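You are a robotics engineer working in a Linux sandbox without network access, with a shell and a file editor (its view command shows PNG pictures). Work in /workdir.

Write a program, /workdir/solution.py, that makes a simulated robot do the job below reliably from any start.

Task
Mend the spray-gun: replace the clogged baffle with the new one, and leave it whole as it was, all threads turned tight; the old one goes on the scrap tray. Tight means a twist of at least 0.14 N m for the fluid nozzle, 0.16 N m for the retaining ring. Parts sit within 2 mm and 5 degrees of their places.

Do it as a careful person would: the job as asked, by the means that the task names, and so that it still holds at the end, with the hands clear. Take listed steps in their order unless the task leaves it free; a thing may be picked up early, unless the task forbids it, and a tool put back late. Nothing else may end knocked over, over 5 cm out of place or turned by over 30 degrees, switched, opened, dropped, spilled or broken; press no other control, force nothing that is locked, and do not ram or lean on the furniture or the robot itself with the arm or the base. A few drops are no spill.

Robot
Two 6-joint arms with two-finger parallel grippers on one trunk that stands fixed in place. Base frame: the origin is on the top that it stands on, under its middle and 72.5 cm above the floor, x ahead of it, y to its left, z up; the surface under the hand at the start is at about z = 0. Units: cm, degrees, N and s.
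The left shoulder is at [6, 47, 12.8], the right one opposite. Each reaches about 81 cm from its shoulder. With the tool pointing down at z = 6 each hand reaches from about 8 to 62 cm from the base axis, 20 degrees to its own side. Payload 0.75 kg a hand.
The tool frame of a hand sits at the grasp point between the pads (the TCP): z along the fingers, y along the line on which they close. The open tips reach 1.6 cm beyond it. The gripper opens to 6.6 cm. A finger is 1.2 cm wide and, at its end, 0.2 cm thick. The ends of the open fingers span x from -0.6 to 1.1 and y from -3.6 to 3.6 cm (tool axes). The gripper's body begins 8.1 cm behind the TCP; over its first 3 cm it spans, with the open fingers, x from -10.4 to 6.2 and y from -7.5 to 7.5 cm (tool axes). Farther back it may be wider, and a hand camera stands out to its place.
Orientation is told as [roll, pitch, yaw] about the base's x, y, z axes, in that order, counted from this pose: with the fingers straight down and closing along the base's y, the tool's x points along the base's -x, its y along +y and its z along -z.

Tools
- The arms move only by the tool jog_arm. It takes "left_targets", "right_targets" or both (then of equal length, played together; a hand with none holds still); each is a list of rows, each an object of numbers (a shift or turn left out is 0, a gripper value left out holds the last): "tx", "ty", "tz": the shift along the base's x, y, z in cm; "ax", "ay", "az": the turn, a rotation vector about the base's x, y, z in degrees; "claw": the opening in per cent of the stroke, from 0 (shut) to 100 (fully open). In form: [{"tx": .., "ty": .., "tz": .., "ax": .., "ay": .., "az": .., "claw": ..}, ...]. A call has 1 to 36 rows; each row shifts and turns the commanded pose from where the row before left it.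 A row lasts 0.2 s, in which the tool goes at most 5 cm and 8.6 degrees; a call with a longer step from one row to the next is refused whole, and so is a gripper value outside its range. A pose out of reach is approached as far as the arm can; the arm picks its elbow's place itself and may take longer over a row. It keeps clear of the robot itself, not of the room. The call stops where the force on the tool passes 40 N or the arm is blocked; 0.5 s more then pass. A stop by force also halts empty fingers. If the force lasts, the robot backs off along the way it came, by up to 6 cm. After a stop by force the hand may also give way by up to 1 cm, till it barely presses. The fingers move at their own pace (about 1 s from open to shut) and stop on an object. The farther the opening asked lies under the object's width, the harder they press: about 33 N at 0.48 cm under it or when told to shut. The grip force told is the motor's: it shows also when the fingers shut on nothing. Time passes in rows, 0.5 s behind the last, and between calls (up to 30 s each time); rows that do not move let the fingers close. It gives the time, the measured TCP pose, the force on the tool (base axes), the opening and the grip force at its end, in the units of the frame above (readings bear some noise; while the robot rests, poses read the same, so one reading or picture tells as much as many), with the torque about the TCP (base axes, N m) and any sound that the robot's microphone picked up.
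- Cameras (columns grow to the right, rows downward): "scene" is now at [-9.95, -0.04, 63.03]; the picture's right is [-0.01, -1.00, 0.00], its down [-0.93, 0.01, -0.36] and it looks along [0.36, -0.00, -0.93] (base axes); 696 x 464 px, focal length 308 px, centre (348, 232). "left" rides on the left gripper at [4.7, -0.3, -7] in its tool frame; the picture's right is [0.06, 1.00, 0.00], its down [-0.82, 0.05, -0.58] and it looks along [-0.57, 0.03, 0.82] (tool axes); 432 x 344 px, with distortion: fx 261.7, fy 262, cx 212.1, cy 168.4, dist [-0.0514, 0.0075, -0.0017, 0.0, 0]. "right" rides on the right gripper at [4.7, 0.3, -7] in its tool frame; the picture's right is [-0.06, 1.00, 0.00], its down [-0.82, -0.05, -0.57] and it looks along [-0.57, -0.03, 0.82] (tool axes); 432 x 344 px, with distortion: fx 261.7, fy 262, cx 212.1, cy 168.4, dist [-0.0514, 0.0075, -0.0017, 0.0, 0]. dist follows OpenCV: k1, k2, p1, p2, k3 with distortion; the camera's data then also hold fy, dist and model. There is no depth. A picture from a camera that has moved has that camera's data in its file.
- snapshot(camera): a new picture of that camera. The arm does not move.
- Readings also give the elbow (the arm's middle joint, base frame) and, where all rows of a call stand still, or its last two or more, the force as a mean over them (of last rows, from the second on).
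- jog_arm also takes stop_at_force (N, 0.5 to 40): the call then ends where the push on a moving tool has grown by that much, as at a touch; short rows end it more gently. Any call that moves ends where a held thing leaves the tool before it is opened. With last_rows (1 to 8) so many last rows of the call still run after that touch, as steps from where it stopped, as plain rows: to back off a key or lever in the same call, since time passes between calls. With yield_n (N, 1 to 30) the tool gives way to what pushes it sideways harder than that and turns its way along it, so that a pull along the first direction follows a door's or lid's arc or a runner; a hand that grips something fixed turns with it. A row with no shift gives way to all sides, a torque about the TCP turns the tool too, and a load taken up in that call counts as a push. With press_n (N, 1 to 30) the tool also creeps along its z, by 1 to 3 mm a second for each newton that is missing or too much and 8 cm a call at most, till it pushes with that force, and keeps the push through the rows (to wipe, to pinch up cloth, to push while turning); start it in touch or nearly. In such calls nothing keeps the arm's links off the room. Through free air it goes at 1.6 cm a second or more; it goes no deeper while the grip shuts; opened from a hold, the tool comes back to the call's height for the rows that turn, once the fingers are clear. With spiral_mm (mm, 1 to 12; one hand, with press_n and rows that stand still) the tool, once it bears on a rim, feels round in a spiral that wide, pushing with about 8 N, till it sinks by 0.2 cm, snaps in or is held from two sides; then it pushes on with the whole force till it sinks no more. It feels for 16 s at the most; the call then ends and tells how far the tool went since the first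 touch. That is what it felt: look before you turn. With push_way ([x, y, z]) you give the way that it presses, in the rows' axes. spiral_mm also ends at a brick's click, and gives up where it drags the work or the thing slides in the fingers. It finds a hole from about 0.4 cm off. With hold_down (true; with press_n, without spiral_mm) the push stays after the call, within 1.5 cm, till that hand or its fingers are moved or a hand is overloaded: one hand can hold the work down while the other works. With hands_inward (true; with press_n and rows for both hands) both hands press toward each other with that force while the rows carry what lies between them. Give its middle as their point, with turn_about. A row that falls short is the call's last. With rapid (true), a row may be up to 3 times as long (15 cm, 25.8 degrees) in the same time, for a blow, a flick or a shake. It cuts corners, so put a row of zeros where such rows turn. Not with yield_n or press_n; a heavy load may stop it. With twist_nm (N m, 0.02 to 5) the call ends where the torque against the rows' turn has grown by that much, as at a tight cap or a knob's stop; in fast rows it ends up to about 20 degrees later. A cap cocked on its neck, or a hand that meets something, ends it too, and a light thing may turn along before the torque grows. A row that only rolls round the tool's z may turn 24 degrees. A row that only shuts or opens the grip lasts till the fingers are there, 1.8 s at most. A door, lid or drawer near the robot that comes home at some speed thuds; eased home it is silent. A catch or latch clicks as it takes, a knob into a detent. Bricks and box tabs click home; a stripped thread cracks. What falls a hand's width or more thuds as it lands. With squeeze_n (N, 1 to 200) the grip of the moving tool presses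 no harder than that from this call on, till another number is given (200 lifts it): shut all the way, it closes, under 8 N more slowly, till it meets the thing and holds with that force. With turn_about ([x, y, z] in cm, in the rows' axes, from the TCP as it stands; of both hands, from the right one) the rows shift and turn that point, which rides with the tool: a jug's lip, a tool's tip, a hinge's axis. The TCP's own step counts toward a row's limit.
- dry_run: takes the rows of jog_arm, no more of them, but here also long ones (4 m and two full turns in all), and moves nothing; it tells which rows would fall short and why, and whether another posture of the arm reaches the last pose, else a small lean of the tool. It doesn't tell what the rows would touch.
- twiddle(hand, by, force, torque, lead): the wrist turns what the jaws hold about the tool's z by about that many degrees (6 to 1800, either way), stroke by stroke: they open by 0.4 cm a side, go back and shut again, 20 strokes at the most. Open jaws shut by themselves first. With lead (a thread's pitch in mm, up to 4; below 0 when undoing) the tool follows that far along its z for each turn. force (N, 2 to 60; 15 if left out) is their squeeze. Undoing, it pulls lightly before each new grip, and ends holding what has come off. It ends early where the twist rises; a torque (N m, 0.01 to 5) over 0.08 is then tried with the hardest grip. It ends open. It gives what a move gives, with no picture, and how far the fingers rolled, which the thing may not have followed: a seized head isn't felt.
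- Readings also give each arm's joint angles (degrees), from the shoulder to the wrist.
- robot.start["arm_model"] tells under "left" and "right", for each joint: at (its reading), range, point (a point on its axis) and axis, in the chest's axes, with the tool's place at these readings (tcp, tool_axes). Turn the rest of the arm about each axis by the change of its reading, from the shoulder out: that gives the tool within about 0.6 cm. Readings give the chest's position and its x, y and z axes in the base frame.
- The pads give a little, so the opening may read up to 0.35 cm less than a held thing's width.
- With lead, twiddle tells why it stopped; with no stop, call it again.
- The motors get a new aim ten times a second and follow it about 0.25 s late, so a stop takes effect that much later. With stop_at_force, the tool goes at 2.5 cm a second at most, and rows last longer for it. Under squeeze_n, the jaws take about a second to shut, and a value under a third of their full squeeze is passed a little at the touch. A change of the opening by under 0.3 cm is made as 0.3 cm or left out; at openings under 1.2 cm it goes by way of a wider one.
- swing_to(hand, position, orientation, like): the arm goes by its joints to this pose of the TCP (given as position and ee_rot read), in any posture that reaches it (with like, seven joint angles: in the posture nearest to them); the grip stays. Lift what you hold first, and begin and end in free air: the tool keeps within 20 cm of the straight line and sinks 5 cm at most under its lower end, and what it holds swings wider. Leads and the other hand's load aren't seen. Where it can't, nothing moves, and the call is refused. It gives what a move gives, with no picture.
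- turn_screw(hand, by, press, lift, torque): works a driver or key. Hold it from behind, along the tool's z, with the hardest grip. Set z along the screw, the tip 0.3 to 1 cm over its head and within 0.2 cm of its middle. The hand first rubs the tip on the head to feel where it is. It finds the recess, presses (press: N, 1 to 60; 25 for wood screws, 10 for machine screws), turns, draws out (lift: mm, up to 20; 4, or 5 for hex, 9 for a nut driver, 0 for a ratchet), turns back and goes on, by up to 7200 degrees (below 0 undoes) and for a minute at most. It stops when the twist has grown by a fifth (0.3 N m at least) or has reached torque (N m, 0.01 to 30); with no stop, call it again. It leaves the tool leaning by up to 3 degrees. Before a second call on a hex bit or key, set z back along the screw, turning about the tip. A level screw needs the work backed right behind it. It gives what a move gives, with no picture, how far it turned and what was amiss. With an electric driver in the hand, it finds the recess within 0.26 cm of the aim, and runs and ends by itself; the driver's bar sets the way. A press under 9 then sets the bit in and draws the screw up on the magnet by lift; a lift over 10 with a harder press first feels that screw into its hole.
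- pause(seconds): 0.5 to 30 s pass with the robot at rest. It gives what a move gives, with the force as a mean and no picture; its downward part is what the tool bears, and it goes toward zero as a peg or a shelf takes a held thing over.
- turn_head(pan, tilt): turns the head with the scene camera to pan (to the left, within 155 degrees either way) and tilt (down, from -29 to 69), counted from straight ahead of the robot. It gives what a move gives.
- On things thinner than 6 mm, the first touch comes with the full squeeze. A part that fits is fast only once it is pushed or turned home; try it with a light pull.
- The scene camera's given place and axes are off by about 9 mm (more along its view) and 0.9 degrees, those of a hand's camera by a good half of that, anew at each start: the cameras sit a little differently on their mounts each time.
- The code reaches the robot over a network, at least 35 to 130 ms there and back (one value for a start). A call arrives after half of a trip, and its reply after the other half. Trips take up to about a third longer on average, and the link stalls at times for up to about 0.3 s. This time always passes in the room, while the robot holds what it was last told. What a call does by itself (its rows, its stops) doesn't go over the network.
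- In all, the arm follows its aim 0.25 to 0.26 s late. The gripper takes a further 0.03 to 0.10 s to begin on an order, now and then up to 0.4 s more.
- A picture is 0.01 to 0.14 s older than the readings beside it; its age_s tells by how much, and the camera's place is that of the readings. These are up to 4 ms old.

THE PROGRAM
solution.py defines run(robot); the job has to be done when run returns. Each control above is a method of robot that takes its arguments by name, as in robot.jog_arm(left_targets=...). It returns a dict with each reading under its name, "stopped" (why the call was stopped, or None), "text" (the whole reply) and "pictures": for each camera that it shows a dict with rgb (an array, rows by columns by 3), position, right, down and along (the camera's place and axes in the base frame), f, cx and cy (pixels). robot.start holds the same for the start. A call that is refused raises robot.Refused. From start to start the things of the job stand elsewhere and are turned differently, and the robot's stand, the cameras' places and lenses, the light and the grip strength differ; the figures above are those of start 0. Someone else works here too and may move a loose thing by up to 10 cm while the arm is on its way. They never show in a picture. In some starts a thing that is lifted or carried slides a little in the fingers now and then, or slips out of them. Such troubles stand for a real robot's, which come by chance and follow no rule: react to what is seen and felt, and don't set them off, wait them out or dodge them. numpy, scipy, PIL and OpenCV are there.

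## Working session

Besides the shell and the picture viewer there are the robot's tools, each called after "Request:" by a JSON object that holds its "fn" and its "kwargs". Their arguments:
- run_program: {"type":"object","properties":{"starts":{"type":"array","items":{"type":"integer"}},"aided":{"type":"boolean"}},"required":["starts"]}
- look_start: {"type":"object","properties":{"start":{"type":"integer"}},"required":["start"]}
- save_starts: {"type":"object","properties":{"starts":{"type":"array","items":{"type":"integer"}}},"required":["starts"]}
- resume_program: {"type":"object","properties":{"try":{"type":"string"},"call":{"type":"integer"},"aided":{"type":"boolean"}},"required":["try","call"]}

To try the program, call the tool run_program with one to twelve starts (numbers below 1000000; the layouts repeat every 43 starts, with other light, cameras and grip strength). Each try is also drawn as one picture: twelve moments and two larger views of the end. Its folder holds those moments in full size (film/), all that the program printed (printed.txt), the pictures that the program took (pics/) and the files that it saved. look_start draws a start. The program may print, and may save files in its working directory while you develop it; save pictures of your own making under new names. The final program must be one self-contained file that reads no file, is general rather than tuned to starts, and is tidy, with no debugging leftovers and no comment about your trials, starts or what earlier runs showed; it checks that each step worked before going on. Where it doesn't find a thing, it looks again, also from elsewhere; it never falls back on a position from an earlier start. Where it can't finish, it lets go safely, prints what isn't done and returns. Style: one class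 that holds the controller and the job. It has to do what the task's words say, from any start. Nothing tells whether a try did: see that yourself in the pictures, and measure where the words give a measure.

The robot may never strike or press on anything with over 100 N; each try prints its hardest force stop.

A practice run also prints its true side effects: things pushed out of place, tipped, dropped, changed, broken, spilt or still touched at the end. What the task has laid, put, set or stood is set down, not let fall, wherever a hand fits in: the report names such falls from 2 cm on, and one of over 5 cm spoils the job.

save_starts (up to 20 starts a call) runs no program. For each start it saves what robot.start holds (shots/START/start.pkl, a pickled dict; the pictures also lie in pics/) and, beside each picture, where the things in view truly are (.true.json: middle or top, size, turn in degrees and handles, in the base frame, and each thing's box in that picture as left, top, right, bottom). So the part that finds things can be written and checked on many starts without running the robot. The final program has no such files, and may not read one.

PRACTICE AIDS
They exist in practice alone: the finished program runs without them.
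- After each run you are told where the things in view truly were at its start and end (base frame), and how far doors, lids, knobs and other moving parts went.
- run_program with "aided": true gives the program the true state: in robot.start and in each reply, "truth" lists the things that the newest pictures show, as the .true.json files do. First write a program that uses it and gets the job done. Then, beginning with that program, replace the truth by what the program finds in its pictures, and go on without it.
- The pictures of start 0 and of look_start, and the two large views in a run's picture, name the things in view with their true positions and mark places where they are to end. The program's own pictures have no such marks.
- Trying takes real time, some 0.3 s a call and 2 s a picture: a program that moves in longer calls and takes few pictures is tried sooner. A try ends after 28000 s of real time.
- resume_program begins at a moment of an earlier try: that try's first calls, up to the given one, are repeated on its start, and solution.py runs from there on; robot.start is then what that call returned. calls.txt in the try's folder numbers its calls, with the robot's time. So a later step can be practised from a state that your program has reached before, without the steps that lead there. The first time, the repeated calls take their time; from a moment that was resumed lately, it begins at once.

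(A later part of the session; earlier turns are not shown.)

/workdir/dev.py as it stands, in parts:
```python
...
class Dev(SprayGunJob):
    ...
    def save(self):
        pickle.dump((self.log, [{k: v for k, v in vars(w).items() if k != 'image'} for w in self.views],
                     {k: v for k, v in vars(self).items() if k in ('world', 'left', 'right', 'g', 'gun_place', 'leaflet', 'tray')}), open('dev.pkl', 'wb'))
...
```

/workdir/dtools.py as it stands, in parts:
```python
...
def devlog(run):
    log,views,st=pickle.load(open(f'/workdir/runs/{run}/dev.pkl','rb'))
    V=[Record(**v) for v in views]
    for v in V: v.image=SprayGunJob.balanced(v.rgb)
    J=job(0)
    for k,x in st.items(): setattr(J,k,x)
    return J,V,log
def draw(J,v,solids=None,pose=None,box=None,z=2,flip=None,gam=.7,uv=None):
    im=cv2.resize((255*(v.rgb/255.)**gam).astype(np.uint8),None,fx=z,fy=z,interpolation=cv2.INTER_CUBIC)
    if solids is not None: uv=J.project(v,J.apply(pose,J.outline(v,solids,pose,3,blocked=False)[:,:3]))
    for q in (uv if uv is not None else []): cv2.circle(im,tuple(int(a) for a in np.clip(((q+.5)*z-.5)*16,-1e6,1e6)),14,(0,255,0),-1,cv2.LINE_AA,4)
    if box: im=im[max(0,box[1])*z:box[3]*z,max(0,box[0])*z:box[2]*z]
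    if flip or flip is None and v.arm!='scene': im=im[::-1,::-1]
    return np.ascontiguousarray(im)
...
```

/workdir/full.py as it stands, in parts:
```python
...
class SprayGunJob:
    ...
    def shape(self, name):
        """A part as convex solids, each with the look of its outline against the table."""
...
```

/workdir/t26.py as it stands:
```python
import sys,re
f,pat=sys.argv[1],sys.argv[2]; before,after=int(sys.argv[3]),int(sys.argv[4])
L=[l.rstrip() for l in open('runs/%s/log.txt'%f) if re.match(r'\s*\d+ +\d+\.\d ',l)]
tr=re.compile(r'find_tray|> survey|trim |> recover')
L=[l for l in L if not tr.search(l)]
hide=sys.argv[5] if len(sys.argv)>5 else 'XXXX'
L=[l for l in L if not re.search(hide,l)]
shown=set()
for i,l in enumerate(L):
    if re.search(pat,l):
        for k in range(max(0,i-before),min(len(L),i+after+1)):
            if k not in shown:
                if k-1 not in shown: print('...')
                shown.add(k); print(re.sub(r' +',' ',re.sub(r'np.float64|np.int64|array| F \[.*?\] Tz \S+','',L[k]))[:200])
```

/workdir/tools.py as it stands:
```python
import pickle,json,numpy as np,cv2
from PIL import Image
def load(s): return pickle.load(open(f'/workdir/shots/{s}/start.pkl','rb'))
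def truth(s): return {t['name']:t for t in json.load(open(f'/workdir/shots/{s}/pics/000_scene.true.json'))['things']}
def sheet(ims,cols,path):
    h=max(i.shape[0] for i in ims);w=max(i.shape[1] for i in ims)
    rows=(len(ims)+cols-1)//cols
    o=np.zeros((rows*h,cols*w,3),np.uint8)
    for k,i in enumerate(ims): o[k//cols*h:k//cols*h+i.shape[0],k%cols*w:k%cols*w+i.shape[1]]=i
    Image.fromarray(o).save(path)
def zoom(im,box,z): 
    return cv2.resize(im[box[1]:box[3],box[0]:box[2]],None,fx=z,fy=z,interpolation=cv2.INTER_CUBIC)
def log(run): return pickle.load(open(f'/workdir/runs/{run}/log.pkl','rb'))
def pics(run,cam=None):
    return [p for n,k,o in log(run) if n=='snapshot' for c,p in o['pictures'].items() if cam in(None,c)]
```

```bash
cd /workdir && python3 t26.py 021_start107 'DROP' 0 60 'scene (new|ret)' | cut -c1-180 | head -120
```

```text
...
 79 151.2 !! DROP retaining ring [ 8.34 13.93 8.87] ['clogged baffle', 'seal ring', 'fluid nozzle', 'air cap'] 0.0 true [-1.2 26.8] -0.60 yaw -137.0 tilt 91
 79 151.2 !! ERROR the arm was stopped: the held thing left the tool
 79 151.2 > search retaining ring
 80 155.0 travel [ 3.87 34.66 30. ] -> None p [ 3.8 34.29 30.27] zax [1.34 0.16] yaw -0.9 gap 0.0 25.7
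 83 159.1 > take_off air cap
 84 162.9 travel [ 0. -0.22 20. ] 4.56 -> None p [ 0.37 0.01 19.52] zax [-0.12 0.8 ] yaw -89.8 gap 4.58 0.1
 85 162.9 sight 14 True [0.74] change [ 0.05 -0.07 0.09 0.1 0.19 0.03] at [ 0.42 -0.07 19.61]
 87 164.3 sight 15 True [0.76] change [-0. -0.01 0.01 0.02 0.01 0.01] at [ 0.07 -0.49 18.66]
 88 166.5 sink_to [ 0. -0.22 16.65] -> None p [-0.05 -0.3 16.69] zax [ 0.01 -0.08] yaw -90.2 gap 4.58 0.0
 91 169.2 close_on air cap [ 0. 0. 13.8] -> None p [ 0.08 -0.23 16.53] zax [ 0.21 -0.06] yaw -90.3 gap 2.9 33.2
 94 172.8 hold 16 air cap [0.61, 0.59] in hand [ 0.19 -0.01 2.63] ax [-0.01 0.26] gap 2.9 est [-0.04 0.26 18.7 ] yaw 1.1 true [0. 0.3] 18.60 yaw -89.0 tilt 1
 94 172.8 > park
 95 172.8 free_spot -> (([ 8., 14., 0.]), -90, 0) p [-0.01 0.03 21.33] zax [-0.32 1.02] yaw -90.2 gap 2.9 33.1
 100 184.2 !! DROP air cap [ 6.45 10.93 21.89] ['clogged baffle', 'seal ring', 'fluid nozzle'] 0.0 true [ 9.4 21.9] -0.60 yaw -43.0 tilt 100
 100 184.2 !! ERROR the arm was stopped: the held thing left the tool
 100 184.2 > search air cap
 101 188.0 travel [ 3.87 34.66 30. ] -> None p [ 3.72 34.54 31.13] zax [2.43 0.99] yaw -0.1 gap 0.0 26.0
 103 189.1 locate 18 scene air cap [0.51, 0.49, 0.46] (([ 9.41, 22.17, 0.1 ]), 93, 97) true [ 9.4 21.9] -0.60 yaw -43.0 tilt 100
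 104 201.7 > take_off fluid nozzle
 105 205.9 travel [-0.04 -0.22 20. ] 3.66 -> None p [-0.03 0.33 19.58] zax [-0.65 0.06] yaw -99.4 gap 3.7 0.1
 106 205.9 sight 19 True [0.64] change [-0.02 0.02 -0.05 0.02 -0.05 -0.05] at [-0.05 0.35 19.53]
 108 207.6 sight 20 True [0.61] change [-0.01 0.01 -0.11 -0.04 -0. -0.02] at [-0.11 -0.38 18.16]
 108 207.6 centre [0.67] [-0.01 0.13 -0.02]
 109 210.1 sink_to [-0.04 -0.22 15.95] -> None p [-0.15 -0.28 16.07] zax [-0.06 -0.44] yaw -100.2 gap 3.7 0.0
 112 212.6 close_on fluid nozzle [ 0. 0. 13.8] -> None p [-0.08 -0.29 15.83] zax [ 0.34 -0.4 ] yaw -100.2 gap 2.05 33.0
 113 218.2 turn -100 80 -> None p [ 0.07 0.24 15.94] zax [-0.73 1.2 ] yaw 79.6 gap 2.02 32.9
 115 220.1 let_go -> None p [-0.02 0.3 15.93] zax [-1.45 1.89] yaw 79.9 gap 3.57 0.0
 120 228.8 close_on fluid nozzle [ 0. 0. 13.86] -> None p [-0.05 -0.19 15.84] zax [-0.35 0.41] yaw -100.2 gap 1.95 32.9
 121 234.4 turn -100 80 -> None p [ 0.04 0.19 15.93] zax [-0.83 1.2 ] yaw 79.7 gap 1.95 32.5
 123 236.1 let_go -> None p [-0.08 0.16 16.07] zax [-1.73 2.02] yaw 79.9 gap 3.55 0.1
 127 243.9 close_on fluid nozzle [ 0. 0. 13.93] -> None p [-0.06 -0.25 15.9 ] zax [0.15 0.52] yaw -100.0 gap 1.95 33.6
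 128 249.5 turn -100 80 -> None p [ 0.06 0.24 15.96] zax [-1.05 1.04] yaw 79.6 gap 1.95 32.7
 130 251.2 let_go -> None p [-0.05 0.36 16. ] zax [-1.97 1.67] yaw 79.9 gap 3.55 0.1
 133 258.4 close_on fluid nozzle [ 0. 0. 14.] -> None p [-0.02 -0.16 15.92] zax [-0.1 0.07] yaw -100.1 gap 1.94 33.5
 134 263.9 turn -100 80 -> None p [ 0.05 0.1 16. ] zax [-0.59 0.77] yaw 79.7 gap 1.94 33.0
 136 265.7 let_go -> None p [-0.1 0.18 16.04] zax [-1.5 1.49] yaw 79.8 gap 3.54 0.1
 139 272.8 close_on fluid nozzle [ 0. 0. 14.06] -> None p [-0.04 -0.18 16.08] zax [ 0.18 -0.08] yaw -100.0 gap 1.95 32.3
 140 278.4 turn -100 80 -> None p [ 0.05 0.19 16.18] zax [-0.99 0.73] yaw 79.6 gap 1.95 32.9
 142 279.9 comes_free -> False p [ 0.06 0.18 16.2 ] zax [-1.61 1.33] yaw 79.6 gap 1.95 33.3
 144 281.6 let_go -> None p [-0.05 0.2 16.3 ] zax [-2.42 1.95] yaw 79.6 gap 3.55 0.0
 147 289.0 close_on fluid nozzle [ 0. 0. 14.12] -> None p [-0.07 -0.3 16.05] zax [-0.05 -0.34] yaw -100.2 gap 1.95 32.8
 148 294.7 turn -100 80 -> None p [ 0.07 0.26 16.11] zax [-0.64 1.09] yaw 79.4 gap 1.95 33.0
 150 296.3 comes_free -> True p [ 0.01 0.35 16.69] zax [-1.18 1.4 ] yaw 79.1 gap 1.95 32.5
 153 299.0 hold 21 fluid nozzle [0.49, 0.5] in hand [0.31 0.01 1.82] ax [-0.17 -0.04] gap 1.95 est [-0.28 0.14 19.83] yaw 178.0 true [-0.2 0.1] 19.70 yaw -80.0 tilt 2
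 153 299.0 > park
 154 299.0 locate 22 scene air cap [0.5, 0.47, 0.47] (([ 9.36, 21.59, 0.02]), -91, 97) true [ 9.4 21.9] -0.60 yaw -43.0 tilt 100
 154 299.0 free_spot -> (([ 8., 14., 0.]), -90, 0) p [-0.13 0.38 21.66] zax [-2.35 2.13] yaw 78.7 gap 1.95 33.1
 155 314.1 travel [ 7.99 13.7 7.83] -> None p [ 8.1 13.72 7.91] zax [ 0.43 -0.93] yaw -90.3 gap 1.95 32.9
 155 314.1 > set_down [ 8. 14. 0.] -90
 156 314.1 hold 23 fluid nozzle [0.66, 0.65] in hand [0.33 0.02 1.81] ax [-0.69 -0.01] gap 1.95 est [ 8.13 14.02 6.1 ] yaw 8.7 true [ 8.4 13.9] 6.00 yaw 111.0 tilt 1
 158 316.7 hold 24 fluid nozzle [0.7, 0.7] in hand [0.35 0.01 1.81] ax [-1.04 0.04] gap 1.95 est [ 7.9 13.86 2.51] yaw 8.4 true [ 8.1 13.7] 2.40 yaw 112.0 tilt 1
 159 318.6 sink_to [ 7.99 13.69 2.71] -> None p [ 8.05 13.65 2.75] zax [-0.12 -1.22] yaw -90.2 gap 1.95 32.6
 165 323.2 lower [ 7.99 13.69 0.31] -> True p [ 8.04 13.73 1.85] zax [ 0.05 -1.06] yaw -89.6 gap 1.95 33.1
 168 325.7 let_go -> None p [ 7.92 13.85 1.9 ] zax [ 0.15 -1.05] yaw -89.8 gap 3.55 0.1
 170 327.5 locate 25 left fluid nozzle [0.77] (([ 7.95, 14.11, -0.12]), 14, 0) true [ 8.2 14. ] 0.00 yaw 112.0 tilt 0
 170 327.5 > take_off seal ring
 171 331.2 travel [ 0. -0.22 20. ] 4.6 -> None p [ 0.25 -0.16 19.84] zax [-0.33 0.39] yaw -89.9 gap 4.54 0.1
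 174 333.8 sink_to [ 0. -0.22 15.05] -> None p [-0.11 -0.28 15.18] zax [ 0.36 -0.3 ] yaw -90.1 gap 4.54 0.2
 177 336.5 close_on seal ring [ 0. 0. 13.] -> None p [ 0.05 -0.26 14.9 ] zax [ 0.26 -0.1 ] yaw -90.2 gap 2.98 33.2
 180 340.3 hold 27 seal ring [0.88, 0.88] in hand [ 0.35 -0. 1.9 ] ax [-0.28 0.14] gap 2.98 est [ 0.05 0.14 19.14] yaw 2.5 true [0.1 0.1] 19.10 yaw -90.0 tilt 1
 180 340.3 > park
 181 340.3 locate 28 scene air cap [0.48, 0.48, 0.47] (([ 9.37, 22.12, 0.09]), 92, 97) true [ 9.4 21.9] -0.60 yaw -43.0 tilt 100
 181 340.3 locate 28 scene fluid nozzle [0.64] (([ 8.12, 14.22, -0.09]), 14, 0) true [ 8.2 14. ] 0.00 yaw 112.0 tilt 0
 181 340.3 free_spot -> (([-18., 9., 0.]), -90, 0) p [ 0.06 -0.24 21.03] zax [-0.27 1.09] yaw -90.2 gap 2.98 33.5
 182 350.6 ! jog_arm {'heard': 'thud'}
 186 355.9 !! DROP seal ring [-16.36 7.98 22.25] ['clogged baffle'] 0.0 true [-12.7 5.8] 0.00 yaw -88.0 tilt 0
 186 355.9 !! ERROR the arm was stopped: the held thing left the tool
 186 355.9 > search seal ring
 187 359.8 travel [ 3.87 34.66 30. ] -> None p [ 3.79 34.73 30.47] zax [ 1.38 -0.24] yaw -0.3 gap 0.0 25.7
 189 360.9 locate 29 scene air cap [0.5, 0.49, 0.48] (([ 9.35, 21.64, 0.02]), -88, 97) true [ 9.4 21.9] -0.60 yaw -43.0 tilt 100
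 189 360.9 locate 29 scene fluid nozzle [0.63] (([ 8.12, 14.24, -0.09]), 14, 0) true [ 8.2 14. ] 0.00 yaw 112.0 tilt 0
 189 360.9 locate 29 scene seal ring [0.91, 0.54, 0.51] (([-12.92, 5.62, -0.01]), 0, 0) true [-12.7 5.8] 0.00 yaw -88.0 tilt 0
 190 368.8 > take_off_baffle
 190 368.8 > calibrate [((0, -15, 26), 80, 5), ((0, -10, 22), 80, 15)]
 191 372.6 travel [ 0. -15. 26.] -> None p [ -0.15 -15.07 24.84] zax [0.1 3.33] yaw 79.7 gap 6.59 0.1
 192 372.6 sight 30 True [0.72] change [-0.71 0.36 0.52 0.79 -0.01 3.79] at [ -0.85 -14.71 25.36]
 193 374.7 travel [ 0. -10. 22.] -> None p [ 0.25 -9.9 21.97] zax [ 2.6 14.55] yaw 80.0 gap 6.59 0.0
 194 374.7 sight 31 True [0.68] change [-0.09 0.03 -0.04 -0.12 0.04 0.08] at [ 0.16 -9.88 21.93]
 194 374.7 > calibrate [((0, -5, 21), 80, 26)]
 195 376.6 travel [ 0. -5. 21.] -> None p [-0.11 -4.95 20.94] zax [ 4.45 24.64] yaw 80.0 gap 6.59 0.1
 196 376.6 sight 32 True [0.57] change [ 0. 0.06 0.01 -0.12 -0.09 -0.07] at [-0.11 -4.89 20.95]
 196 376.6 > take_off clogged baffle 80 26
 197 378.5 travel [-0.02 -0.13 20. ] 4.9 -> None p [-0.01 -0.42 19.42] zax [ 4.64 24.23] yaw 80.0 gap 4.9 0.1
 198 378.5 sight 33 True [0.54] change [-0. 0.08 -0.01 -0.06 0. -0.03] at [-0.02 -0.34 19.41]
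 200 380.3 sight 34 True [0.46] change [-0.01 0.06 -0.12 -0.07 -0.02 0.03] at [ 0.06 0.14 16.47]
 201 382.6 sink_to [-0.02 -0.13 14.27] -> None p [-0.03 -0.16 14.14] zax [ 4.15 24.69] yaw 79.9 gap 4.9 0.0
 203 384.5 close_on clogged baffle [ 0. 0. 11.8] -> None p [-0.02 -0.14 14.09] zax [ 4.21 24.77] yaw 79.8 gap 3.22 32.5
 208 391.4 !! DROP clogged baffle [-0.07 -0.22 15.42] ['clogged baffle'] 0.93 true [0. 0.] 11.80 yaw -89.0 tilt 0
 208 391.4 !! ERROR the arm was stopped: the held thing left the tool
 210 393.6 let_go -> None p [-0.06 -0.05 16.33] zax [ 4.32 24.84] yaw 79.6 gap 4.83 0.1
 211 395.5 > take_off_baffle
 211 395.5 > calibrate [((0, -15, 26), 80, 5), ((0, -10, 22), 80, 15)]
 212 397.9 travel [ 0. -15. 26.] -> None p [ -0.09 -14.68 26.87] zax [0.87 6.02] yaw 80.2 gap 4.83 0.0
 213 397.9 sight 35 True [0.7] change [ 0.02 -0.15 0.15 0.15 0.11 -0.02] at [ -0.07 -14.83 27.02]
 214 400.2 travel [ 0. -10. 22.] -> None p [ -0.05 -10.42 22.44] zax [ 2.61 15.4 ] yaw 80.2 gap 4.83 0.0
 215 400.2 sight 36 True [0.72] change [-0.03 -0.03 -0. 0.03 -0.02 0.05] at [ -0.09 -10.45 22.44]
 215 400.2 > calibrate [((0, -5, 21), 80, 26)]
 216 402.1 travel [ 0. -5. 21.] -> None p [-0.18 -5.01 20.69] zax [ 4.48 24.67] yaw 79.8 gap 4.83 0.1
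 217 402.1 sight 37 True [0.62] change [ 0.01 -0.01 0.04 -0.04 -0.04 -0.09] at [-0.17 -5.02 20.74]
 217 402.1 > take_off clogged baffle 80 26
 218 403.9 travel [-0.02 -0.13 20. ] 4.9 -> None p [ 0.03 -0.1 19.86] zax [ 4.34 24.4 ] yaw 79.7 gap 4.83 0.1
 219 403.9 sight 38 True [0.59] change [ 0.01 0.07 -0.05 -0.04 -0.14 -0.05] at [ 0.04 -0.03 19.81]
 221 405.6 sight 39 True [0.5] change [ 0. 0.04 -0.08 -0.13 0.07 0.06] at [ 0.11 0.04 16.02]
 222 407.5 sink_to [-0.02 -0.13 14.27] -> None p [-0.03 -0.11 14.2 ] zax [ 4.4 24.89] yaw 80.1 gap 4.83 0.0
 224 409.6 close_on clogged baffle [ 0. 0. 11.8] -> None p [-0.04 -0.16 14.09] zax [ 4.4 24.89] yaw 80.1 gap 3.2 32.8
 227 414.3 hold 40 clogged baffle [0.81, 0.82] in hand [0.67 0.02 2.29] ax [-26.06 -0.15] gap 3.2 est [-0.06 0.09 19.22] yaw 1.0 true [-0.1 -0.1] 19.30 yaw -88.0 tilt 1
 227 414.3 > scrap
 228 414.3 locate 41 scene air cap [0.54, 0.51, 0.49] (([ 9.37, 21.59, 0.02]), -90, 97) true [ 9.4 21.9] -0.60 yaw -43.0 tilt 100
 228 414.3 locate 41 scene fluid nozzle [0.63] (([ 8.12, 14.23, -0.09]), 14, 0) true [ 8.2 14. ] 0.00 yaw 112.0 tilt 0
 228 414.3 locate 41 scene seal ring [0.91, 0.91, 0.55] (([-12.91, 5.63, -0.02]), 0, 0) true [-12.7 5.8] 0.00 yaw -88.0 tilt 0
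 229 426.2 travel [ 13.17 -26.02 12.34] -> None p [ 13.02 -26.24 13.2 ] zax [13.27 23.36] yaw 60.1 gap 3.2 33.3
 230 426.2 hold 42 clogged baffle [0.84, 0.84] in hand [0.68 0.01 2.29] ax [-26.32 0.38] gap 3.2 est [ 13.24 -25.83 10.86] yaw -18.3 true [ 12.6 -26.5] 10.80 yaw -108.0 tilt 2
 230 426.2 > set_down [ 13.55 -25.02 0.4 ] 60
 231 426.2 hold 43 clogged baffle [0.84, 0.84] in hand [0.68 0.01 2.28] ax [-26.43 0.71] gap 3.2 est [ 13.23 -25.83 10.87] yaw -17.7 true [ 12.6 -26.5] 10.70 yaw -108.0 tilt 2
 233 431.5 hold 44 clogged baffle [0.76, 0.77] in hand [0.69 0.01 2.24] ax [-26.25 -0.02] gap 3.2 est [ 13.26 -25.05 3.14] yaw -19.4 true [ 12.6 -25.8] 3.10 yaw -109.0 tilt 1
 234 433.7 sink_to [ 13.36 -25.38 3.61] -> None p [ 13.48 -25.51 3.46] zax [12.95 23.19] yaw 60.1 gap 3.2 32.8
 241 439.2 lower [ 13.36 -25.38 1.21] -> True p [ 13.44 -25.18 2.78] zax [13.53 23.24] yaw 60.2 gap 3.2 32.4
 244 441.7 let_go -> None p [ 13.21 -25.08 2.79] zax [13.11 22.77] yaw 60.0 gap 4.8 0.1
 246 443.5 locate 45 right clogged baffle [0.59] (([ 13.29, -24.83, 0.28]), -20, 0) true [ 12.7 -25.4] 0.40 yaw -108.0 tilt 0
```

```bash
cd /workdir && python3 t26.py 021_start109 'DROP new' 0 70 'scene (air|ret|flu|seal|clog)' | cut -c1-180 | head -100
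```

```text
...
 310 464.3 !! DROP new baffle [ 3.59 13.31 18.09] [] 0.0 true [4. 7.9] 0.00 yaw -119.0 tilt 0
 310 464.3 !! ERROR the arm was stopped: the held thing left the tool
 310 464.3 > search new baffle
 311 467.6 travel [14.82 36.05 30. ] -> None p [14.74 35.75 30.71] zax [-0.26 -2.55] yaw -0.8 gap 0.0 25.7
 313 468.6 locate 54 scene new baffle [0.9, 0.89, 0.57] (([ 3.87, 7.92, -0.02]), 22, 0) true [4. 7.9] 0.00 yaw -119.0 tilt 0
 315 472.0 locate 55 scene new baffle [0.91, 0.91, 0.89] (([3.86, 7.91, 0.01]), 22, 0) true [4. 7.9] 0.00 yaw -119.0 tilt 0
 315 472.0 > pick_up new baffle
 315 472.0 best_grasp new baffle -> ((-90.0), 42) p [14.78 35.77 30.82] zax [-0.16 -2.56] yaw -0.8 gap 0.0 25.7
 316 479.0 travel [ 3.87 8.31 10.33] 5.2 -> None p [ 3.8 8.34 10.34] zax [ -0.4 -37.95] yaw -90.6 gap 5.22 0.1
 317 479.0 locate 56 left new baffle [0.33, 0.33, 0.24] None true [4. 7.9] 0.00 yaw -119.0 tilt 0
 317 479.0 > search new baffle
 318 502.6 travel [14.82 36.05 30. ] -> None p [14.78 35.87 29.95] zax [ 0.55 -0.54] yaw -0.4 gap 5.22 0.0
 320 503.6 locate 57 scene new baffle [0.87, 0.86, 0.47] (([ 3.95, 8.02, -0.17]), -1, 0) true [4. 7.9] 0.00 yaw -119.0 tilt 0
 322 507.9 locate 58 scene new baffle [0.9, 0.88, 0.86] (([ 3.87, 7.92, -0.01]), -1, 0) true [4. 7.9] 0.00 yaw -119.0 tilt 0
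 322 507.9 > pick_up new baffle
 322 507.9 best_grasp new baffle -> ((-90.0), 42) p [14.85 35.9 30.03] zax [ 0.66 -0.53] yaw -0.3 gap 5.22 0.0
 323 515.1 travel [ 3.95 8.42 10.33] 5.2 -> None p [ 4. 8.53 10.46] zax [ -0.07 -38.19] yaw -90.3 gap 5.22 0.1
 324 515.1 locate 59 left new baffle [0.36, 0.36, 0.31] None true [4. 7.9] 0.00 yaw -119.0 tilt 0
 324 515.1 > search new baffle
 325 538.6 travel [14.82 36.05 30. ] -> None p [14.71 36.05 29.92] zax [ 0.26 -0.13] yaw 0.2 gap 5.22 0.2
 327 539.6 locate 60 scene new baffle [0.39, 0.39, 0.37] None true [4. 7.9] 0.00 yaw -119.0 tilt 0
 329 547.3 locate 61 scene new baffle [0.77, 0.76, 0.55] (([ 4.5 , 7.13, -0.01]), 0, 0) true [4. 7.9] 0.00 yaw -119.0 tilt 0
 331 551.2 locate 62 scene new baffle [0.92, 0.9, 0.87] (([3.85, 7.94, 0. ]), 0, 0) true [4. 7.9] 0.00 yaw -119.0 tilt 0
 331 551.2 > pick_up new baffle
 331 551.2 best_grasp new baffle -> ((-90.0), 42) p [14.79 36.06 30.06] zax [ 0.46 -0.22] yaw 0.3 gap 5.22 0.1
 332 558.1 travel [ 4.5 7.52 10.33] 5.2 -> None p [ 4.49 7.56 10.18] zax [ -0.07 -37.88] yaw -90.1 gap 5.22 0.0
 333 558.1 locate 63 left new baffle [0.43, 0.4, 0.39] None true [4. 7.9] 0.00 yaw -119.0 tilt 0
 333 558.1 > search new baffle
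 334 580.6 travel [14.82 36.05 30. ] -> None p [14.72 35.99 29.75] zax [-0.04 -0.23] yaw 0.1 gap 5.22 0.1
 336 581.7 locate 64 scene new baffle [0.89, 0.89, 0.54] (([3.7 , 7.92, 0.19]), -1, 0) true [4. 7.9] 0.00 yaw -119.0 tilt 0
 338 588.9 locate 65 scene new baffle [0.91, 0.86, 0.85] (([3.84, 7.95, 0.02]), -1, 0) true [4. 7.9] 0.00 yaw -119.0 tilt 0
 338 588.9 > pick_up new baffle
 338 588.9 best_grasp new baffle -> ((-75.0), 42) p [14.79 35.99 29.85] zax [ 0.06 -0.23] yaw 0.1 gap 5.22 0.2
 339 595.8 travel [ 3.6 8.3 10.33] 5.2 -> None p [ 3.43 8.17 10.73] zax [ 9.13 -37.52] yaw -76.1 gap 5.22 0.1
 340 595.8 locate 66 left new baffle [0.34, 0.33, 0.28] None true [4. 7.9] 0.00 yaw -119.0 tilt 0
 340 595.8 > search new baffle
 341 618.0 travel [14.82 36.05 30. ] -> None p [14.64 36.18 29.96] zax [-0.04 0.07] yaw 0.5 gap 5.22 0.1
 343 619.1 locate 67 scene new baffle [0.41, 0.4, 0.34] None true [4. 7.9] 0.00 yaw -119.0 tilt 0
 345 626.9 locate 68 scene new baffle [0.25, 0.25, 0.25] None true [4. 7.9] 0.00 yaw -119.0 tilt 0
 347 635.9 locate 69 scene new baffle [0.76, 0.76, 0.5] (([ 3.39, 8.82, -0.11]), 22, 0) true [4. 7.9] 0.00 yaw -119.0 tilt 0
 349 639.9 locate 70 scene new baffle [0.9, 0.28, 0.24] (([ 3.82, 7.98, -0. ]), 22, 0) true [4. 7.9] 0.00 yaw -119.0 tilt 0
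 349 639.9 > pick_up new baffle
 349 639.9 best_grasp new baffle -> ((-105.0), 42) p [14.73 36.22 30.12] zax [0.16 0.07] yaw 0.6 gap 5.22 0.1
 350 647.2 travel [ 3.49 9.2 10.33] 5.2 -> None p [ 3.71 9.27 10.18] zax [ -9.63 -36.7 ] yaw -104.8 gap 5.22 0.0
 351 647.2 locate 71 left new baffle [0.99, 0.4, 0.32] (([ 3.63, 7.62, -0.41]), 17, 0) true [4. 7.9] 0.00 yaw -119.0 tilt 0
 352 665.4 !! MOVED new baffle [16.0, 16.9, 0.6] [9.5, 18.5, 0.6] 0
 353 665.4 locate 72 left new baffle [0.69, 0.69, 0.52] (([-3.03, 9.29, -0.11]), 16, 0) true [-2.5 9.5] 0.00 yaw -119.0 tilt 0
 355 672.5 locate 73 scene new baffle [0.78, 0.78, 0.77] (([-2.63, 9.59, -0.05]), 16, 0) true [-2.5 9.5] 0.00 yaw -119.0 tilt 0
 355 672.5 > pick_up new baffle
 355 672.5 best_grasp new baffle -> ((-120.0), 30) p [ 3.96 8.1 10.1 ] zax [ -9.43 -37.13] yaw -104.4 gap 5.22 0.2
 356 677.8 travel [-2.94 9.46 10.23] 5.2 -> None p [-3.17 9.35 10.2 ] zax [-14.71 -24.85] yaw -120.5 gap 5.22 0.1
 357 677.8 locate 74 left new baffle [0.96, 0.96, 0.96] (([-2.82, 9.36, -0.16]), 16, 0) true [-2.5 9.5] 0.00 yaw -119.0 tilt 0
 359 681.7 locate 75 left new baffle [0.68, 0.67, 0.67] (([-2.89, 9.36, -0.05]), 16, 0) true [-2.5 9.5] 0.00 yaw -119.0 tilt 0
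 360 687.9 sink_to [-2.8 9.53 2.84] -> None p [-2.81 9.51 2.88] zax [-14.59 -24.67] yaw -120.3 gap 5.22 0.0
 361 687.9 locate 76 left new baffle [0.65, 0.65, 0.64] (([-2.92, 9.32, -0.06]), 16, 0) true [-2.5 9.5] 0.00 yaw -119.0 tilt 0
 365 695.7 lower [-2.83 9.48 2.28] -> False p [-2.71 9.43 2.33] zax [-14.37 -24.71] yaw -119.8 gap 5.22 0.1
 367 697.6 close_on new baffle [-2.92 9.32 -0.06] -> None p [-2.68 9.55 2.26] zax [-14.24 -24.38] yaw -120.0 gap 3.29 32.8
 369 699.4 hold 77 new baffle [0.66, 0.66] in hand [ 0.9 -0. 2.12] ax [-28.75 -0.02] gap 3.29 est [-2.77 9.46 5.12] yaw 15.9 true [-2.4 9.6] 5.10 yaw -120.0 tilt 0
 374 706.6 !! DROP new baffle [-2.62 9.6 9.7 ] [] 0.0 true [-2.9 9.9] 0.00 yaw -121.0 tilt 0
 374 706.6 !! ERROR the arm was stopped: the held thing left the tool
 375 709.7 travel [ 0. 0. 21.5] 6.6 -> None p [ 0.72 -0.27 22.06] zax [ 0.51 -0.66] yaw -120.1 gap 6.59 0.2
 376 709.7 locate 78 left new baffle 11.8 [0.45, 0.45, 0.41] (([13.2 , -3.44, 11.9 ]), -102, 90) true [-2.9 9.9] 0.00 yaw -121.0 tilt 0
 376 709.7 > search new baffle
 377 721.2 travel [14.82 36.05 30. ] -> None p [14.3 35.94 30.28] zax [-0.25 1.18] yaw -0.2 gap 6.59 0.2
 379 722.2 locate 79 scene new baffle [0.74, 0.72, 0.63] (([-3.16, 9.84, 0.02]), 0, 0) true [-2.9 9.9] 0.00 yaw -121.0 tilt 0
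 381 725.4 locate 80 scene new baffle [0.78, 0.77, 0.77] (([-3.15, 9.84, 0.01]), -1, 0) true [-2.9 9.9] 0.00 yaw -121.0 tilt 0
 381 725.4 > pick_up new baffle
 381 725.4 best_grasp new baffle -> ((-120.0), 30) p [14.36 35.97 30.34] zax [-0.16 1.19] yaw -0.0 gap 6.59 0.0
 382 732.8 travel [-3.06 10.01 10.34] 5.2 -> None p [-2.93 10.09 10.34] zax [-14.18 -25.65] yaw -119.4 gap 5.21 0.1
 383 732.8 locate 81 left new baffle [0.9, 0.9, 0.9] (([-3.24, 9.86, -0.02]), 15, 0) true [-2.9 9.9] 0.00 yaw -121.0 tilt 0
 385 737.8 locate 82 left new baffle [0.72, 0.72, 0.71] (([-3.33, 9.7 , -0.06]), 15, 0) true [-2.9 9.9] 0.00 yaw -121.0 tilt 0
 386 744.9 sink_to [-3.23 9.87 2.83] -> None p [-3.21 9.73 2.82] zax [-14.24 -25.17] yaw -120.0 gap 5.21 0.1
 387 744.9 locate 83 left new baffle [0.66, 0.66, 0.65] (([-3.35, 9.7 , -0.03]), 15, 0) true [-2.9 9.9] 0.00 yaw -121.0 tilt 0
 392 754.7 lower [-3.26 9.87 2.31] -> False p [-3.22 9.86 2.29] zax [-14.02 -25.01] yaw -119.9 gap 5.21 0.2
 394 756.6 close_on new baffle [-3.35 9.7 -0.03] -> None p [-3.12 9.69 2.37] zax [-13.99 -25.56] yaw -120.1 gap 3.29 33.0
 396 758.4 hold 84 new baffle [0.61, 0.62] in hand [ 1.03 -0.02 2.09] ax [-29.2 0.84] gap 3.29 est [-3. 9.57 5.02] yaw 15.3 true [-2.7 9.7] 5.00 yaw -120.0 tilt 0
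 397 760.8 > put_on
 398 762.6 ! jog_arm {'heard': 'thud'}
 402 767.9 !! DROP new baffle [-2.28 7.64 21.51] [] 0.0 true [-3.2 10. ] 0.00 yaw -120.0 tilt 0
 402 767.9 !! ERROR the arm was stopped: the held thing left the tool
 403 770.1 travel [ 0. 0. 21.5] 6.6 -> None p [ 0.26 -0.39 20.92] zax [-0.22 0.54] yaw -113.5 gap 6.59 0.1
 404 770.1 locate 85 left new baffle 11.8 [0.54, 0.51, 0.5] (([12.59, -3.04, 11.94]), -94, 90) true [-3.2 10. ] 0.00 yaw -120.0 tilt 0
 404 770.1 > search new baffle
 405 784.6 travel [14.82 36.05 30. ] -> None p [14.74 36.2 30.25] zax [-0.25 0.46] yaw -0.2 gap 6.59 0.1
 407 785.6 locate 86 scene new baffle [0.7, 0.7, 0.59] (([-3.39, 10.02, 0.01]), 22, 0) true [-3.2 10. ] 0.00 yaw -120.0 tilt 0
 409 789.1 locate 87 scene new baffle [0.7, 0.7, 0.7] (([-3.38, 10.02, 0.01]), 22, 0) true [-3.2 10. ] 0.00 yaw -120.0 tilt 0
 409 789.1 > pick_up new baffle
 409 789.1 best_grasp new baffle -> ((-30.0), 15) p [14.82 36.23 30.37] zax [-0.15 0.46] yaw -0.2 gap 6.59 0.1
 410 795.6 travel [-3.36 10.01 10.23] 5.2 -> None p [-3.4 10.15 10.14] zax [13.3 -6.92] yaw -29.7 gap 5.21 0.1
 411 795.6 locate 88 left new baffle [0.87, 0.87, 0.86] (([-3.45, 9.92, -0.01]), 16, 0) true [-3.2 10. ] 0.00 yaw -120.0 tilt 0
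 413 801.4 locate 89 left new baffle [0.74, 0.74, 0.74] (([-3.5 , 9.9 , 0.05]), 16, 0) true [-3.2 10. ] 0.00 yaw -120.0 tilt 0
 414 808.7 sink_to [-3.47 9.89 2.83] -> None p [-3.44 9.77 2.9 ] zax [12.86 -7.57] yaw -30.1 gap 5.21 0.1
 415 808.7 locate 90 left new baffle [0.72, 0.72, 0.72] (([-3.53, 9.88, 0.01]), 16, 0) true [-3.2 10. ] 0.00 yaw -120.0 tilt 0
 422 820.1 lower [-3.51 9.86 2.24] -> False p [-3.55 9.93 2.22] zax [12.9 -7.37] yaw -29.7 gap 5.21 0.1
 424 822.0 close_on new baffle [-3.53 9.88 0.01] -> None p [-3.55 9.92 2.24] zax [12.85 -7.46] yaw -29.8 gap 3.29 33.2
 426 823.8 hold 91 new baffle [0.56, 0.57] in hand [ 0.53 -0. 2.15] ax [-14.88 -0.1 ] gap 3.29 est [-3.46 9.98 5.05] yaw 15.3 true [-3.2 10.2] 5.00 yaw -120.0 tilt 0
 427 826.1 > put_on
 428 830.0 travel [ 0. 0.04 21.5 ] -> None p [-0.1 -0.06 21.23] zax [ -0.2 -14.71] yaw -89.8 gap 3.29 33.3
 429 830.0 hold 92 new baffle [0.52, 0.53] in hand [0.56 0. 2.11] ax [-15.06 -0.07] gap 3.29 est [-0.11 -0.06 19.05] yaw -44.7 true [-0.1 -0.1] 19.00 yaw -180.0 tilt 0
```

```bash
cd /workdir && python3 t26.py 021_start107 'pick_up air cap' 0 8 'scene (new|ret|flu|seal|clog)' | cut -c1-180 | head -50; cat > t28.py <<'E'
from dtools import *
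import sys
ims=[]
for a in sys.argv[1:]:
    run,i=a.split(':'); J,V,log=devlog(run); v=V[int(i)]
    im=draw(J,v,z=1.5 if False else 2,flip=False)
    b=cv2.resize(v.blocked,None,fx=2,fy=2,interpolation=cv2.INTER_NEAREST)>0
    im[b]=(im[b]*.6+np.array([0,0,100])).astype(np.uint8)
    ims.append(cv2.resize(im,(648,int(648*im.shape[0]/im.shape[1]))))
h=max(i.shape[0] for i in ims); ims=[np.pad(i,((0,h-i.shape[0]),(0,0),(0,0))) for i in ims]
while len(ims)%2: ims.append(ims[0]*0)
Image.fromarray(np.vstack([np.hstack(ims[i:i+2]) for i in range(0,len(ims),2)])).save('tmp/v.png')
E
```

```text
...
 435 702.9 > pick_up air cap
 435 702.9 best_grasp air cap -> ((-56.900948764468296), 0) p [ 0.02 -0.12 21.42] zax [-0.15 0.02] yaw -82.2 gap 3.55 0.0
 436 712.9 travel [ 9.53 21.99 10.7 ] 4.86 -> None p [ 9.55 21.94 10.98] zax [ 0.52 -0.52] yaw -56.9 gap 4.86 0.0
 437 712.9 locate 72 left air cap [0.52, 0.52, 0.51] (([ 8.96, 22.03, -0.31]), 107, 97) true [ 9.4 21.9] -0.60 yaw -43.0 tilt 100
 438 712.9 > pick_up air cap
 438 712.9 best_grasp air cap -> (180, 36) p [ 9.55 21.94 10.98] zax [ 0.52 -0.52] yaw -56.9 gap 4.86 0.0
 439 725.5 travel [ 8.86 22.36 10.27] 4.86 -> None p [ 8.91 22.4 10.41] zax [ 9.83 -31.97] yaw -73.1 gap 4.86 0.0
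 440 725.5 locate 74 left air cap [0.5, 0.49, 0.46] (([ 8.9 , 21.88, -0.11]), 104, 97) true [ 9.4 21.9] -0.60 yaw -43.0 tilt 100
 442 730.2 locate 75 left air cap [0.35, 0.35, 0.31] None true [ 9.4 21.9] -0.60 yaw -43.0 tilt 100
 443 742.5 > search air cap
 444 746.1 travel [ 3.87 34.66 30. ] -> None p [ 3.91 34.54 29.96] zax [-0.32 0.24] yaw 0.4 gap 4.86 0.0
 446 747.2 locate 76 scene air cap [0.38, 0.37, 0.36] None true [ 9.4 21.9] -0.60 yaw -43.0 tilt 100
 448 758.0 locate 77 scene air cap [0.4, 0.4, 0.39] None true [ 9.4 21.9] -0.60 yaw -43.0 tilt 100
...
 454 794.0 > pick_up air cap
 454 794.0 best_grasp air cap -> ((-162.46084042250277), 0) p [ 4.04 34.56 30.12] zax [-0.32 0.13] yaw 0.6 gap 4.86 0.1
 455 807.9 travel [ 9.35 22.33 10.7 ] 4.86 -> None p [ 9.42 22.48 10.67] zax [-0.32 0.1 ] yaw -162.3 gap 4.86 0.1
 456 807.9 locate 81 left air cap [0.56, 0.43, 0.29] (([ 8.9 , 22.12, -0.23]), 105, 97) true [ 9.4 21.9] -0.60 yaw -43.0 tilt 100
 457 807.9 > pick_up air cap
 457 807.9 best_grasp air cap -> (180, 36) p [ 9.42 22.48 10.67] zax [-0.32 0.1 ] yaw -162.3 gap 4.86 0.1
 458 817.9 travel [ 8.81 22.46 10.35] 4.86 -> None p [ 8.79 22.48 10.67] zax [ 8.98 -32.66] yaw -75.4 gap 4.86 0.1
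 459 817.9 locate 83 left air cap [0.54, 0.51, 0.49] (([ 9.01, 21.75, -0.24]), 100, 97) true [ 9.4 21.9] -0.60 yaw -43.0 tilt 100
 461 823.1 locate 84 left air cap [0.33, 0.32, 0.32] None true [ 9.4 21.9] -0.60 yaw -43.0 tilt 100
 462 835.2 > search air cap
 463 839.1 travel [ 3.87 34.66 30. ] -> None p [ 3.84 34.58 29.69] zax [-0.43 0.17] yaw -0.1 gap 4.86 0.1
 465 840.1 locate 85 scene air cap [0.43, 0.42, 0.37] (([0.7 , 2.98, 0.04]), -93, 97) true [ 9.4 21.9] -0.60 yaw -43.0 tilt 100
 467 853.6 locate 86 scene air cap [0.37, 0.35, 0.35] None true [ 9.4 21.9] -0.60 yaw -43.0 tilt 100
 467 853.6 > pick_up air cap
 467 853.6 !! ERROR the air cap can't be reached
 467 853.6 > search air cap
 469 866.6 locate 87 scene air cap [0.35, 0.35, 0.34] None true [ 9.4 21.9] -0.60 yaw -43.0 tilt 100
 471 879.8 locate 88 scene air cap [0.44, 0.38, 0.36] (([ -3.48, -12.85, 0.04]), 98, 97) true [ 9.4 21.9] -0.60 yaw -43.0 tilt 100
 473 891.9 locate 89 scene air cap [0.45, 0.42, 0.34] None true [ 9.4 21.9] -0.60 yaw -43.0 tilt 100
 473 891.9 > pick_up air cap
 473 891.9 !! ERROR the air cap can't be reached
 473 891.9 > search air cap
 475 904.9 locate 90 scene air cap [0.4, 0.38, 0.36] None true [ 9.4 21.9] -0.60 yaw -43.0 tilt 100
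 477 918.1 locate 91 scene air cap [0.51, 0.5, 0.49] (([ 9.07, 20.87, -0.03]), -149, 97) true [ 9.4 21.9] -0.60 yaw -43.0 tilt 100
 479 930.5 locate 92 scene air cap [0.5, 0.48, 0.48] (([ 9.47, 22.31, -0.19]), -60, 97) true [ 9.4 21.9] -0.60 yaw -43.0 tilt 100
 479 930.5 > pick_up air cap
 479 930.5 best_grasp air cap -> ((-254.041834776518), 0) p [ 3.99 34.61 29.81] zax [-0.52 -0.04] yaw 0.1 gap 4.86 0.1
 480 943.1 travel [ 9.01 21.08 10.7 ] 4.86 -> None p [ 9.06 21.25 10.81] zax [ 0.02 -0.01] yaw 106.1 gap 4.86 0.0
 481 943.1 locate 93 left air cap [0.51, 0.37, 0.32] (([ 8.94, 22.24, -0.2 ]), 106, 97) true [ 9.4 21.9] -0.60 yaw -43.0 tilt 100
 482 943.1 > pick_up air cap
 482 943.1 best_grasp air cap -> (180, 36) p [ 9.06 21.25 10.81] zax [ 0.02 -0.01] yaw 106.1 gap 4.86 0.0
 483 955.8 travel [ 8.85 22.57 10.38] 4.86 -> None p [ 8.83 22.54 10.38] zax [ 8.95 -32.25] yaw -74.4 gap 4.86 0.1
 484 955.8 locate 95 left air cap [0.54, 0.53, 0.52] (([ 8.97, 21.66, -0.29]), 106, 97) true [ 9.4 21.9] -0.60 yaw -43.0 tilt 100
 486 961.0 locate 96 left air cap [0.32, 0.31, 0.27] None true [ 9.4 21.9] -0.60 yaw -43.0 tilt 100
 487 968.1 > search air cap
```

```bash
cd /workdir && python3 t28.py 021_start109:56 021_start109:71 021_start107:74 021_start107:75
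```

```text
(no output)
```

View /workdir/tmp/v.png

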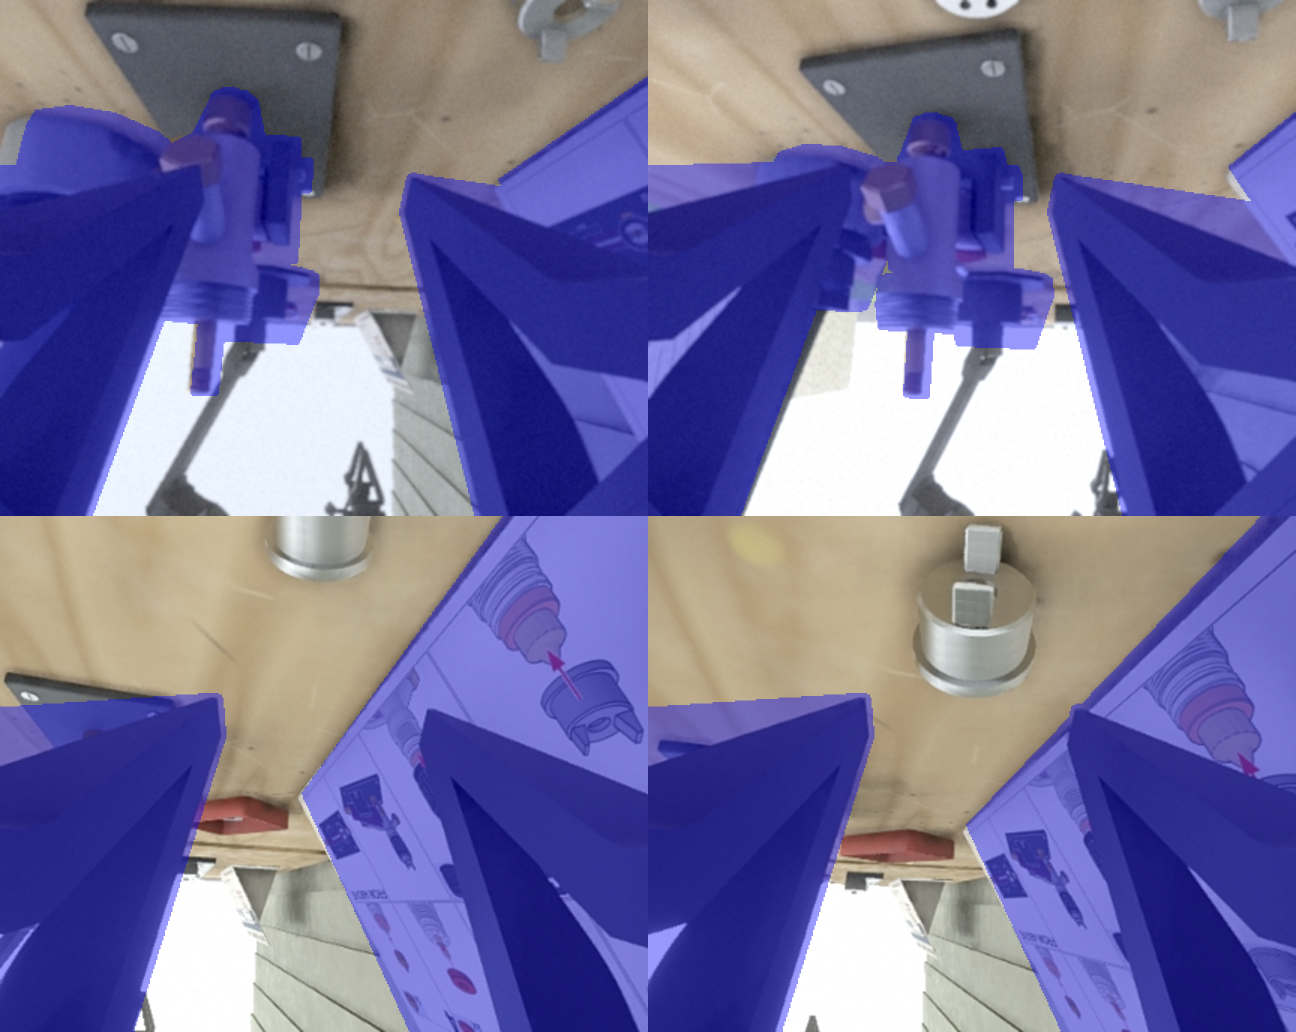

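```bash
cd /workdir && cat t24.py; ls -la tmp/*.pkl; nproc
```

```text
from dtools import *
import collections,time
O=pickle.load(open(sys.argv[1],'rb')); J=job(0); C=collections.Counter(); t0=time.time()
half=int(sys.argv[2]); names=sys.argv[3:]
sel=[o for o in O if o['view']['arm']!='scene' and o['dist']<26 and (not names or any(n in o['name'] for n in names))]
for i,o in list(enumerate(sel))[half::2]:
    v=Record(**o['view']); v.image=J.balanced(v.rgb); n=o['name']
    for k,x in o['st'].items(): setattr(J,k,x)
    J.fitted=v.fitted; J.fallen={n:0}; J.lying={a:b for a,b in v.lying.items() if a!=n}; J.lying[n]=J.rigid(o['c']*(1,1,0)+(0.5,-.5,0))
    v.blocked=v.blocked*0; J.block(v,[J.apply(inv(v.mount),X) for X in J.fingers(v.gap)]); J.hide_fixtures(v)
    r=J.locate(v,n); tt=o['t']['tilt']
    got='None' if r is None else r[1] if norm((r[0][:3,3]-o['c'])[:2])<2 else 'far'
    by={}
    for s,p,t in J.found: by[t]=max(by.get(t,0),round(s,2))
    good=got not in('None','far') and (abs(got-tt)<15 or n in(SEAL,OLD,NEW) and abs(180-got-tt)<15)
    C[(n,round(tt/10)*10,good)]+=1
    print('' if good else 'BAD',i,o['run'],o['k'],n,tt,'d%.0f'%o['dist'],got,{a:float(b) for a,b in by.items()},flush=True)
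print(sorted(C.items()),time.time()-t0)
-rw-r--r-- 1 agent agent 194262520 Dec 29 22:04 tmp/fall.pkl
-rw-r--r-- 1 agent agent      2369 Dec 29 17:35 tmp/fg.pkl
-rw-r--r-- 1 agent agent     16058 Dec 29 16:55 tmp/poses.pkl
-rw-r--r-- 1 agent agent      8186 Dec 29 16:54 tmp/x.pkl
2
```

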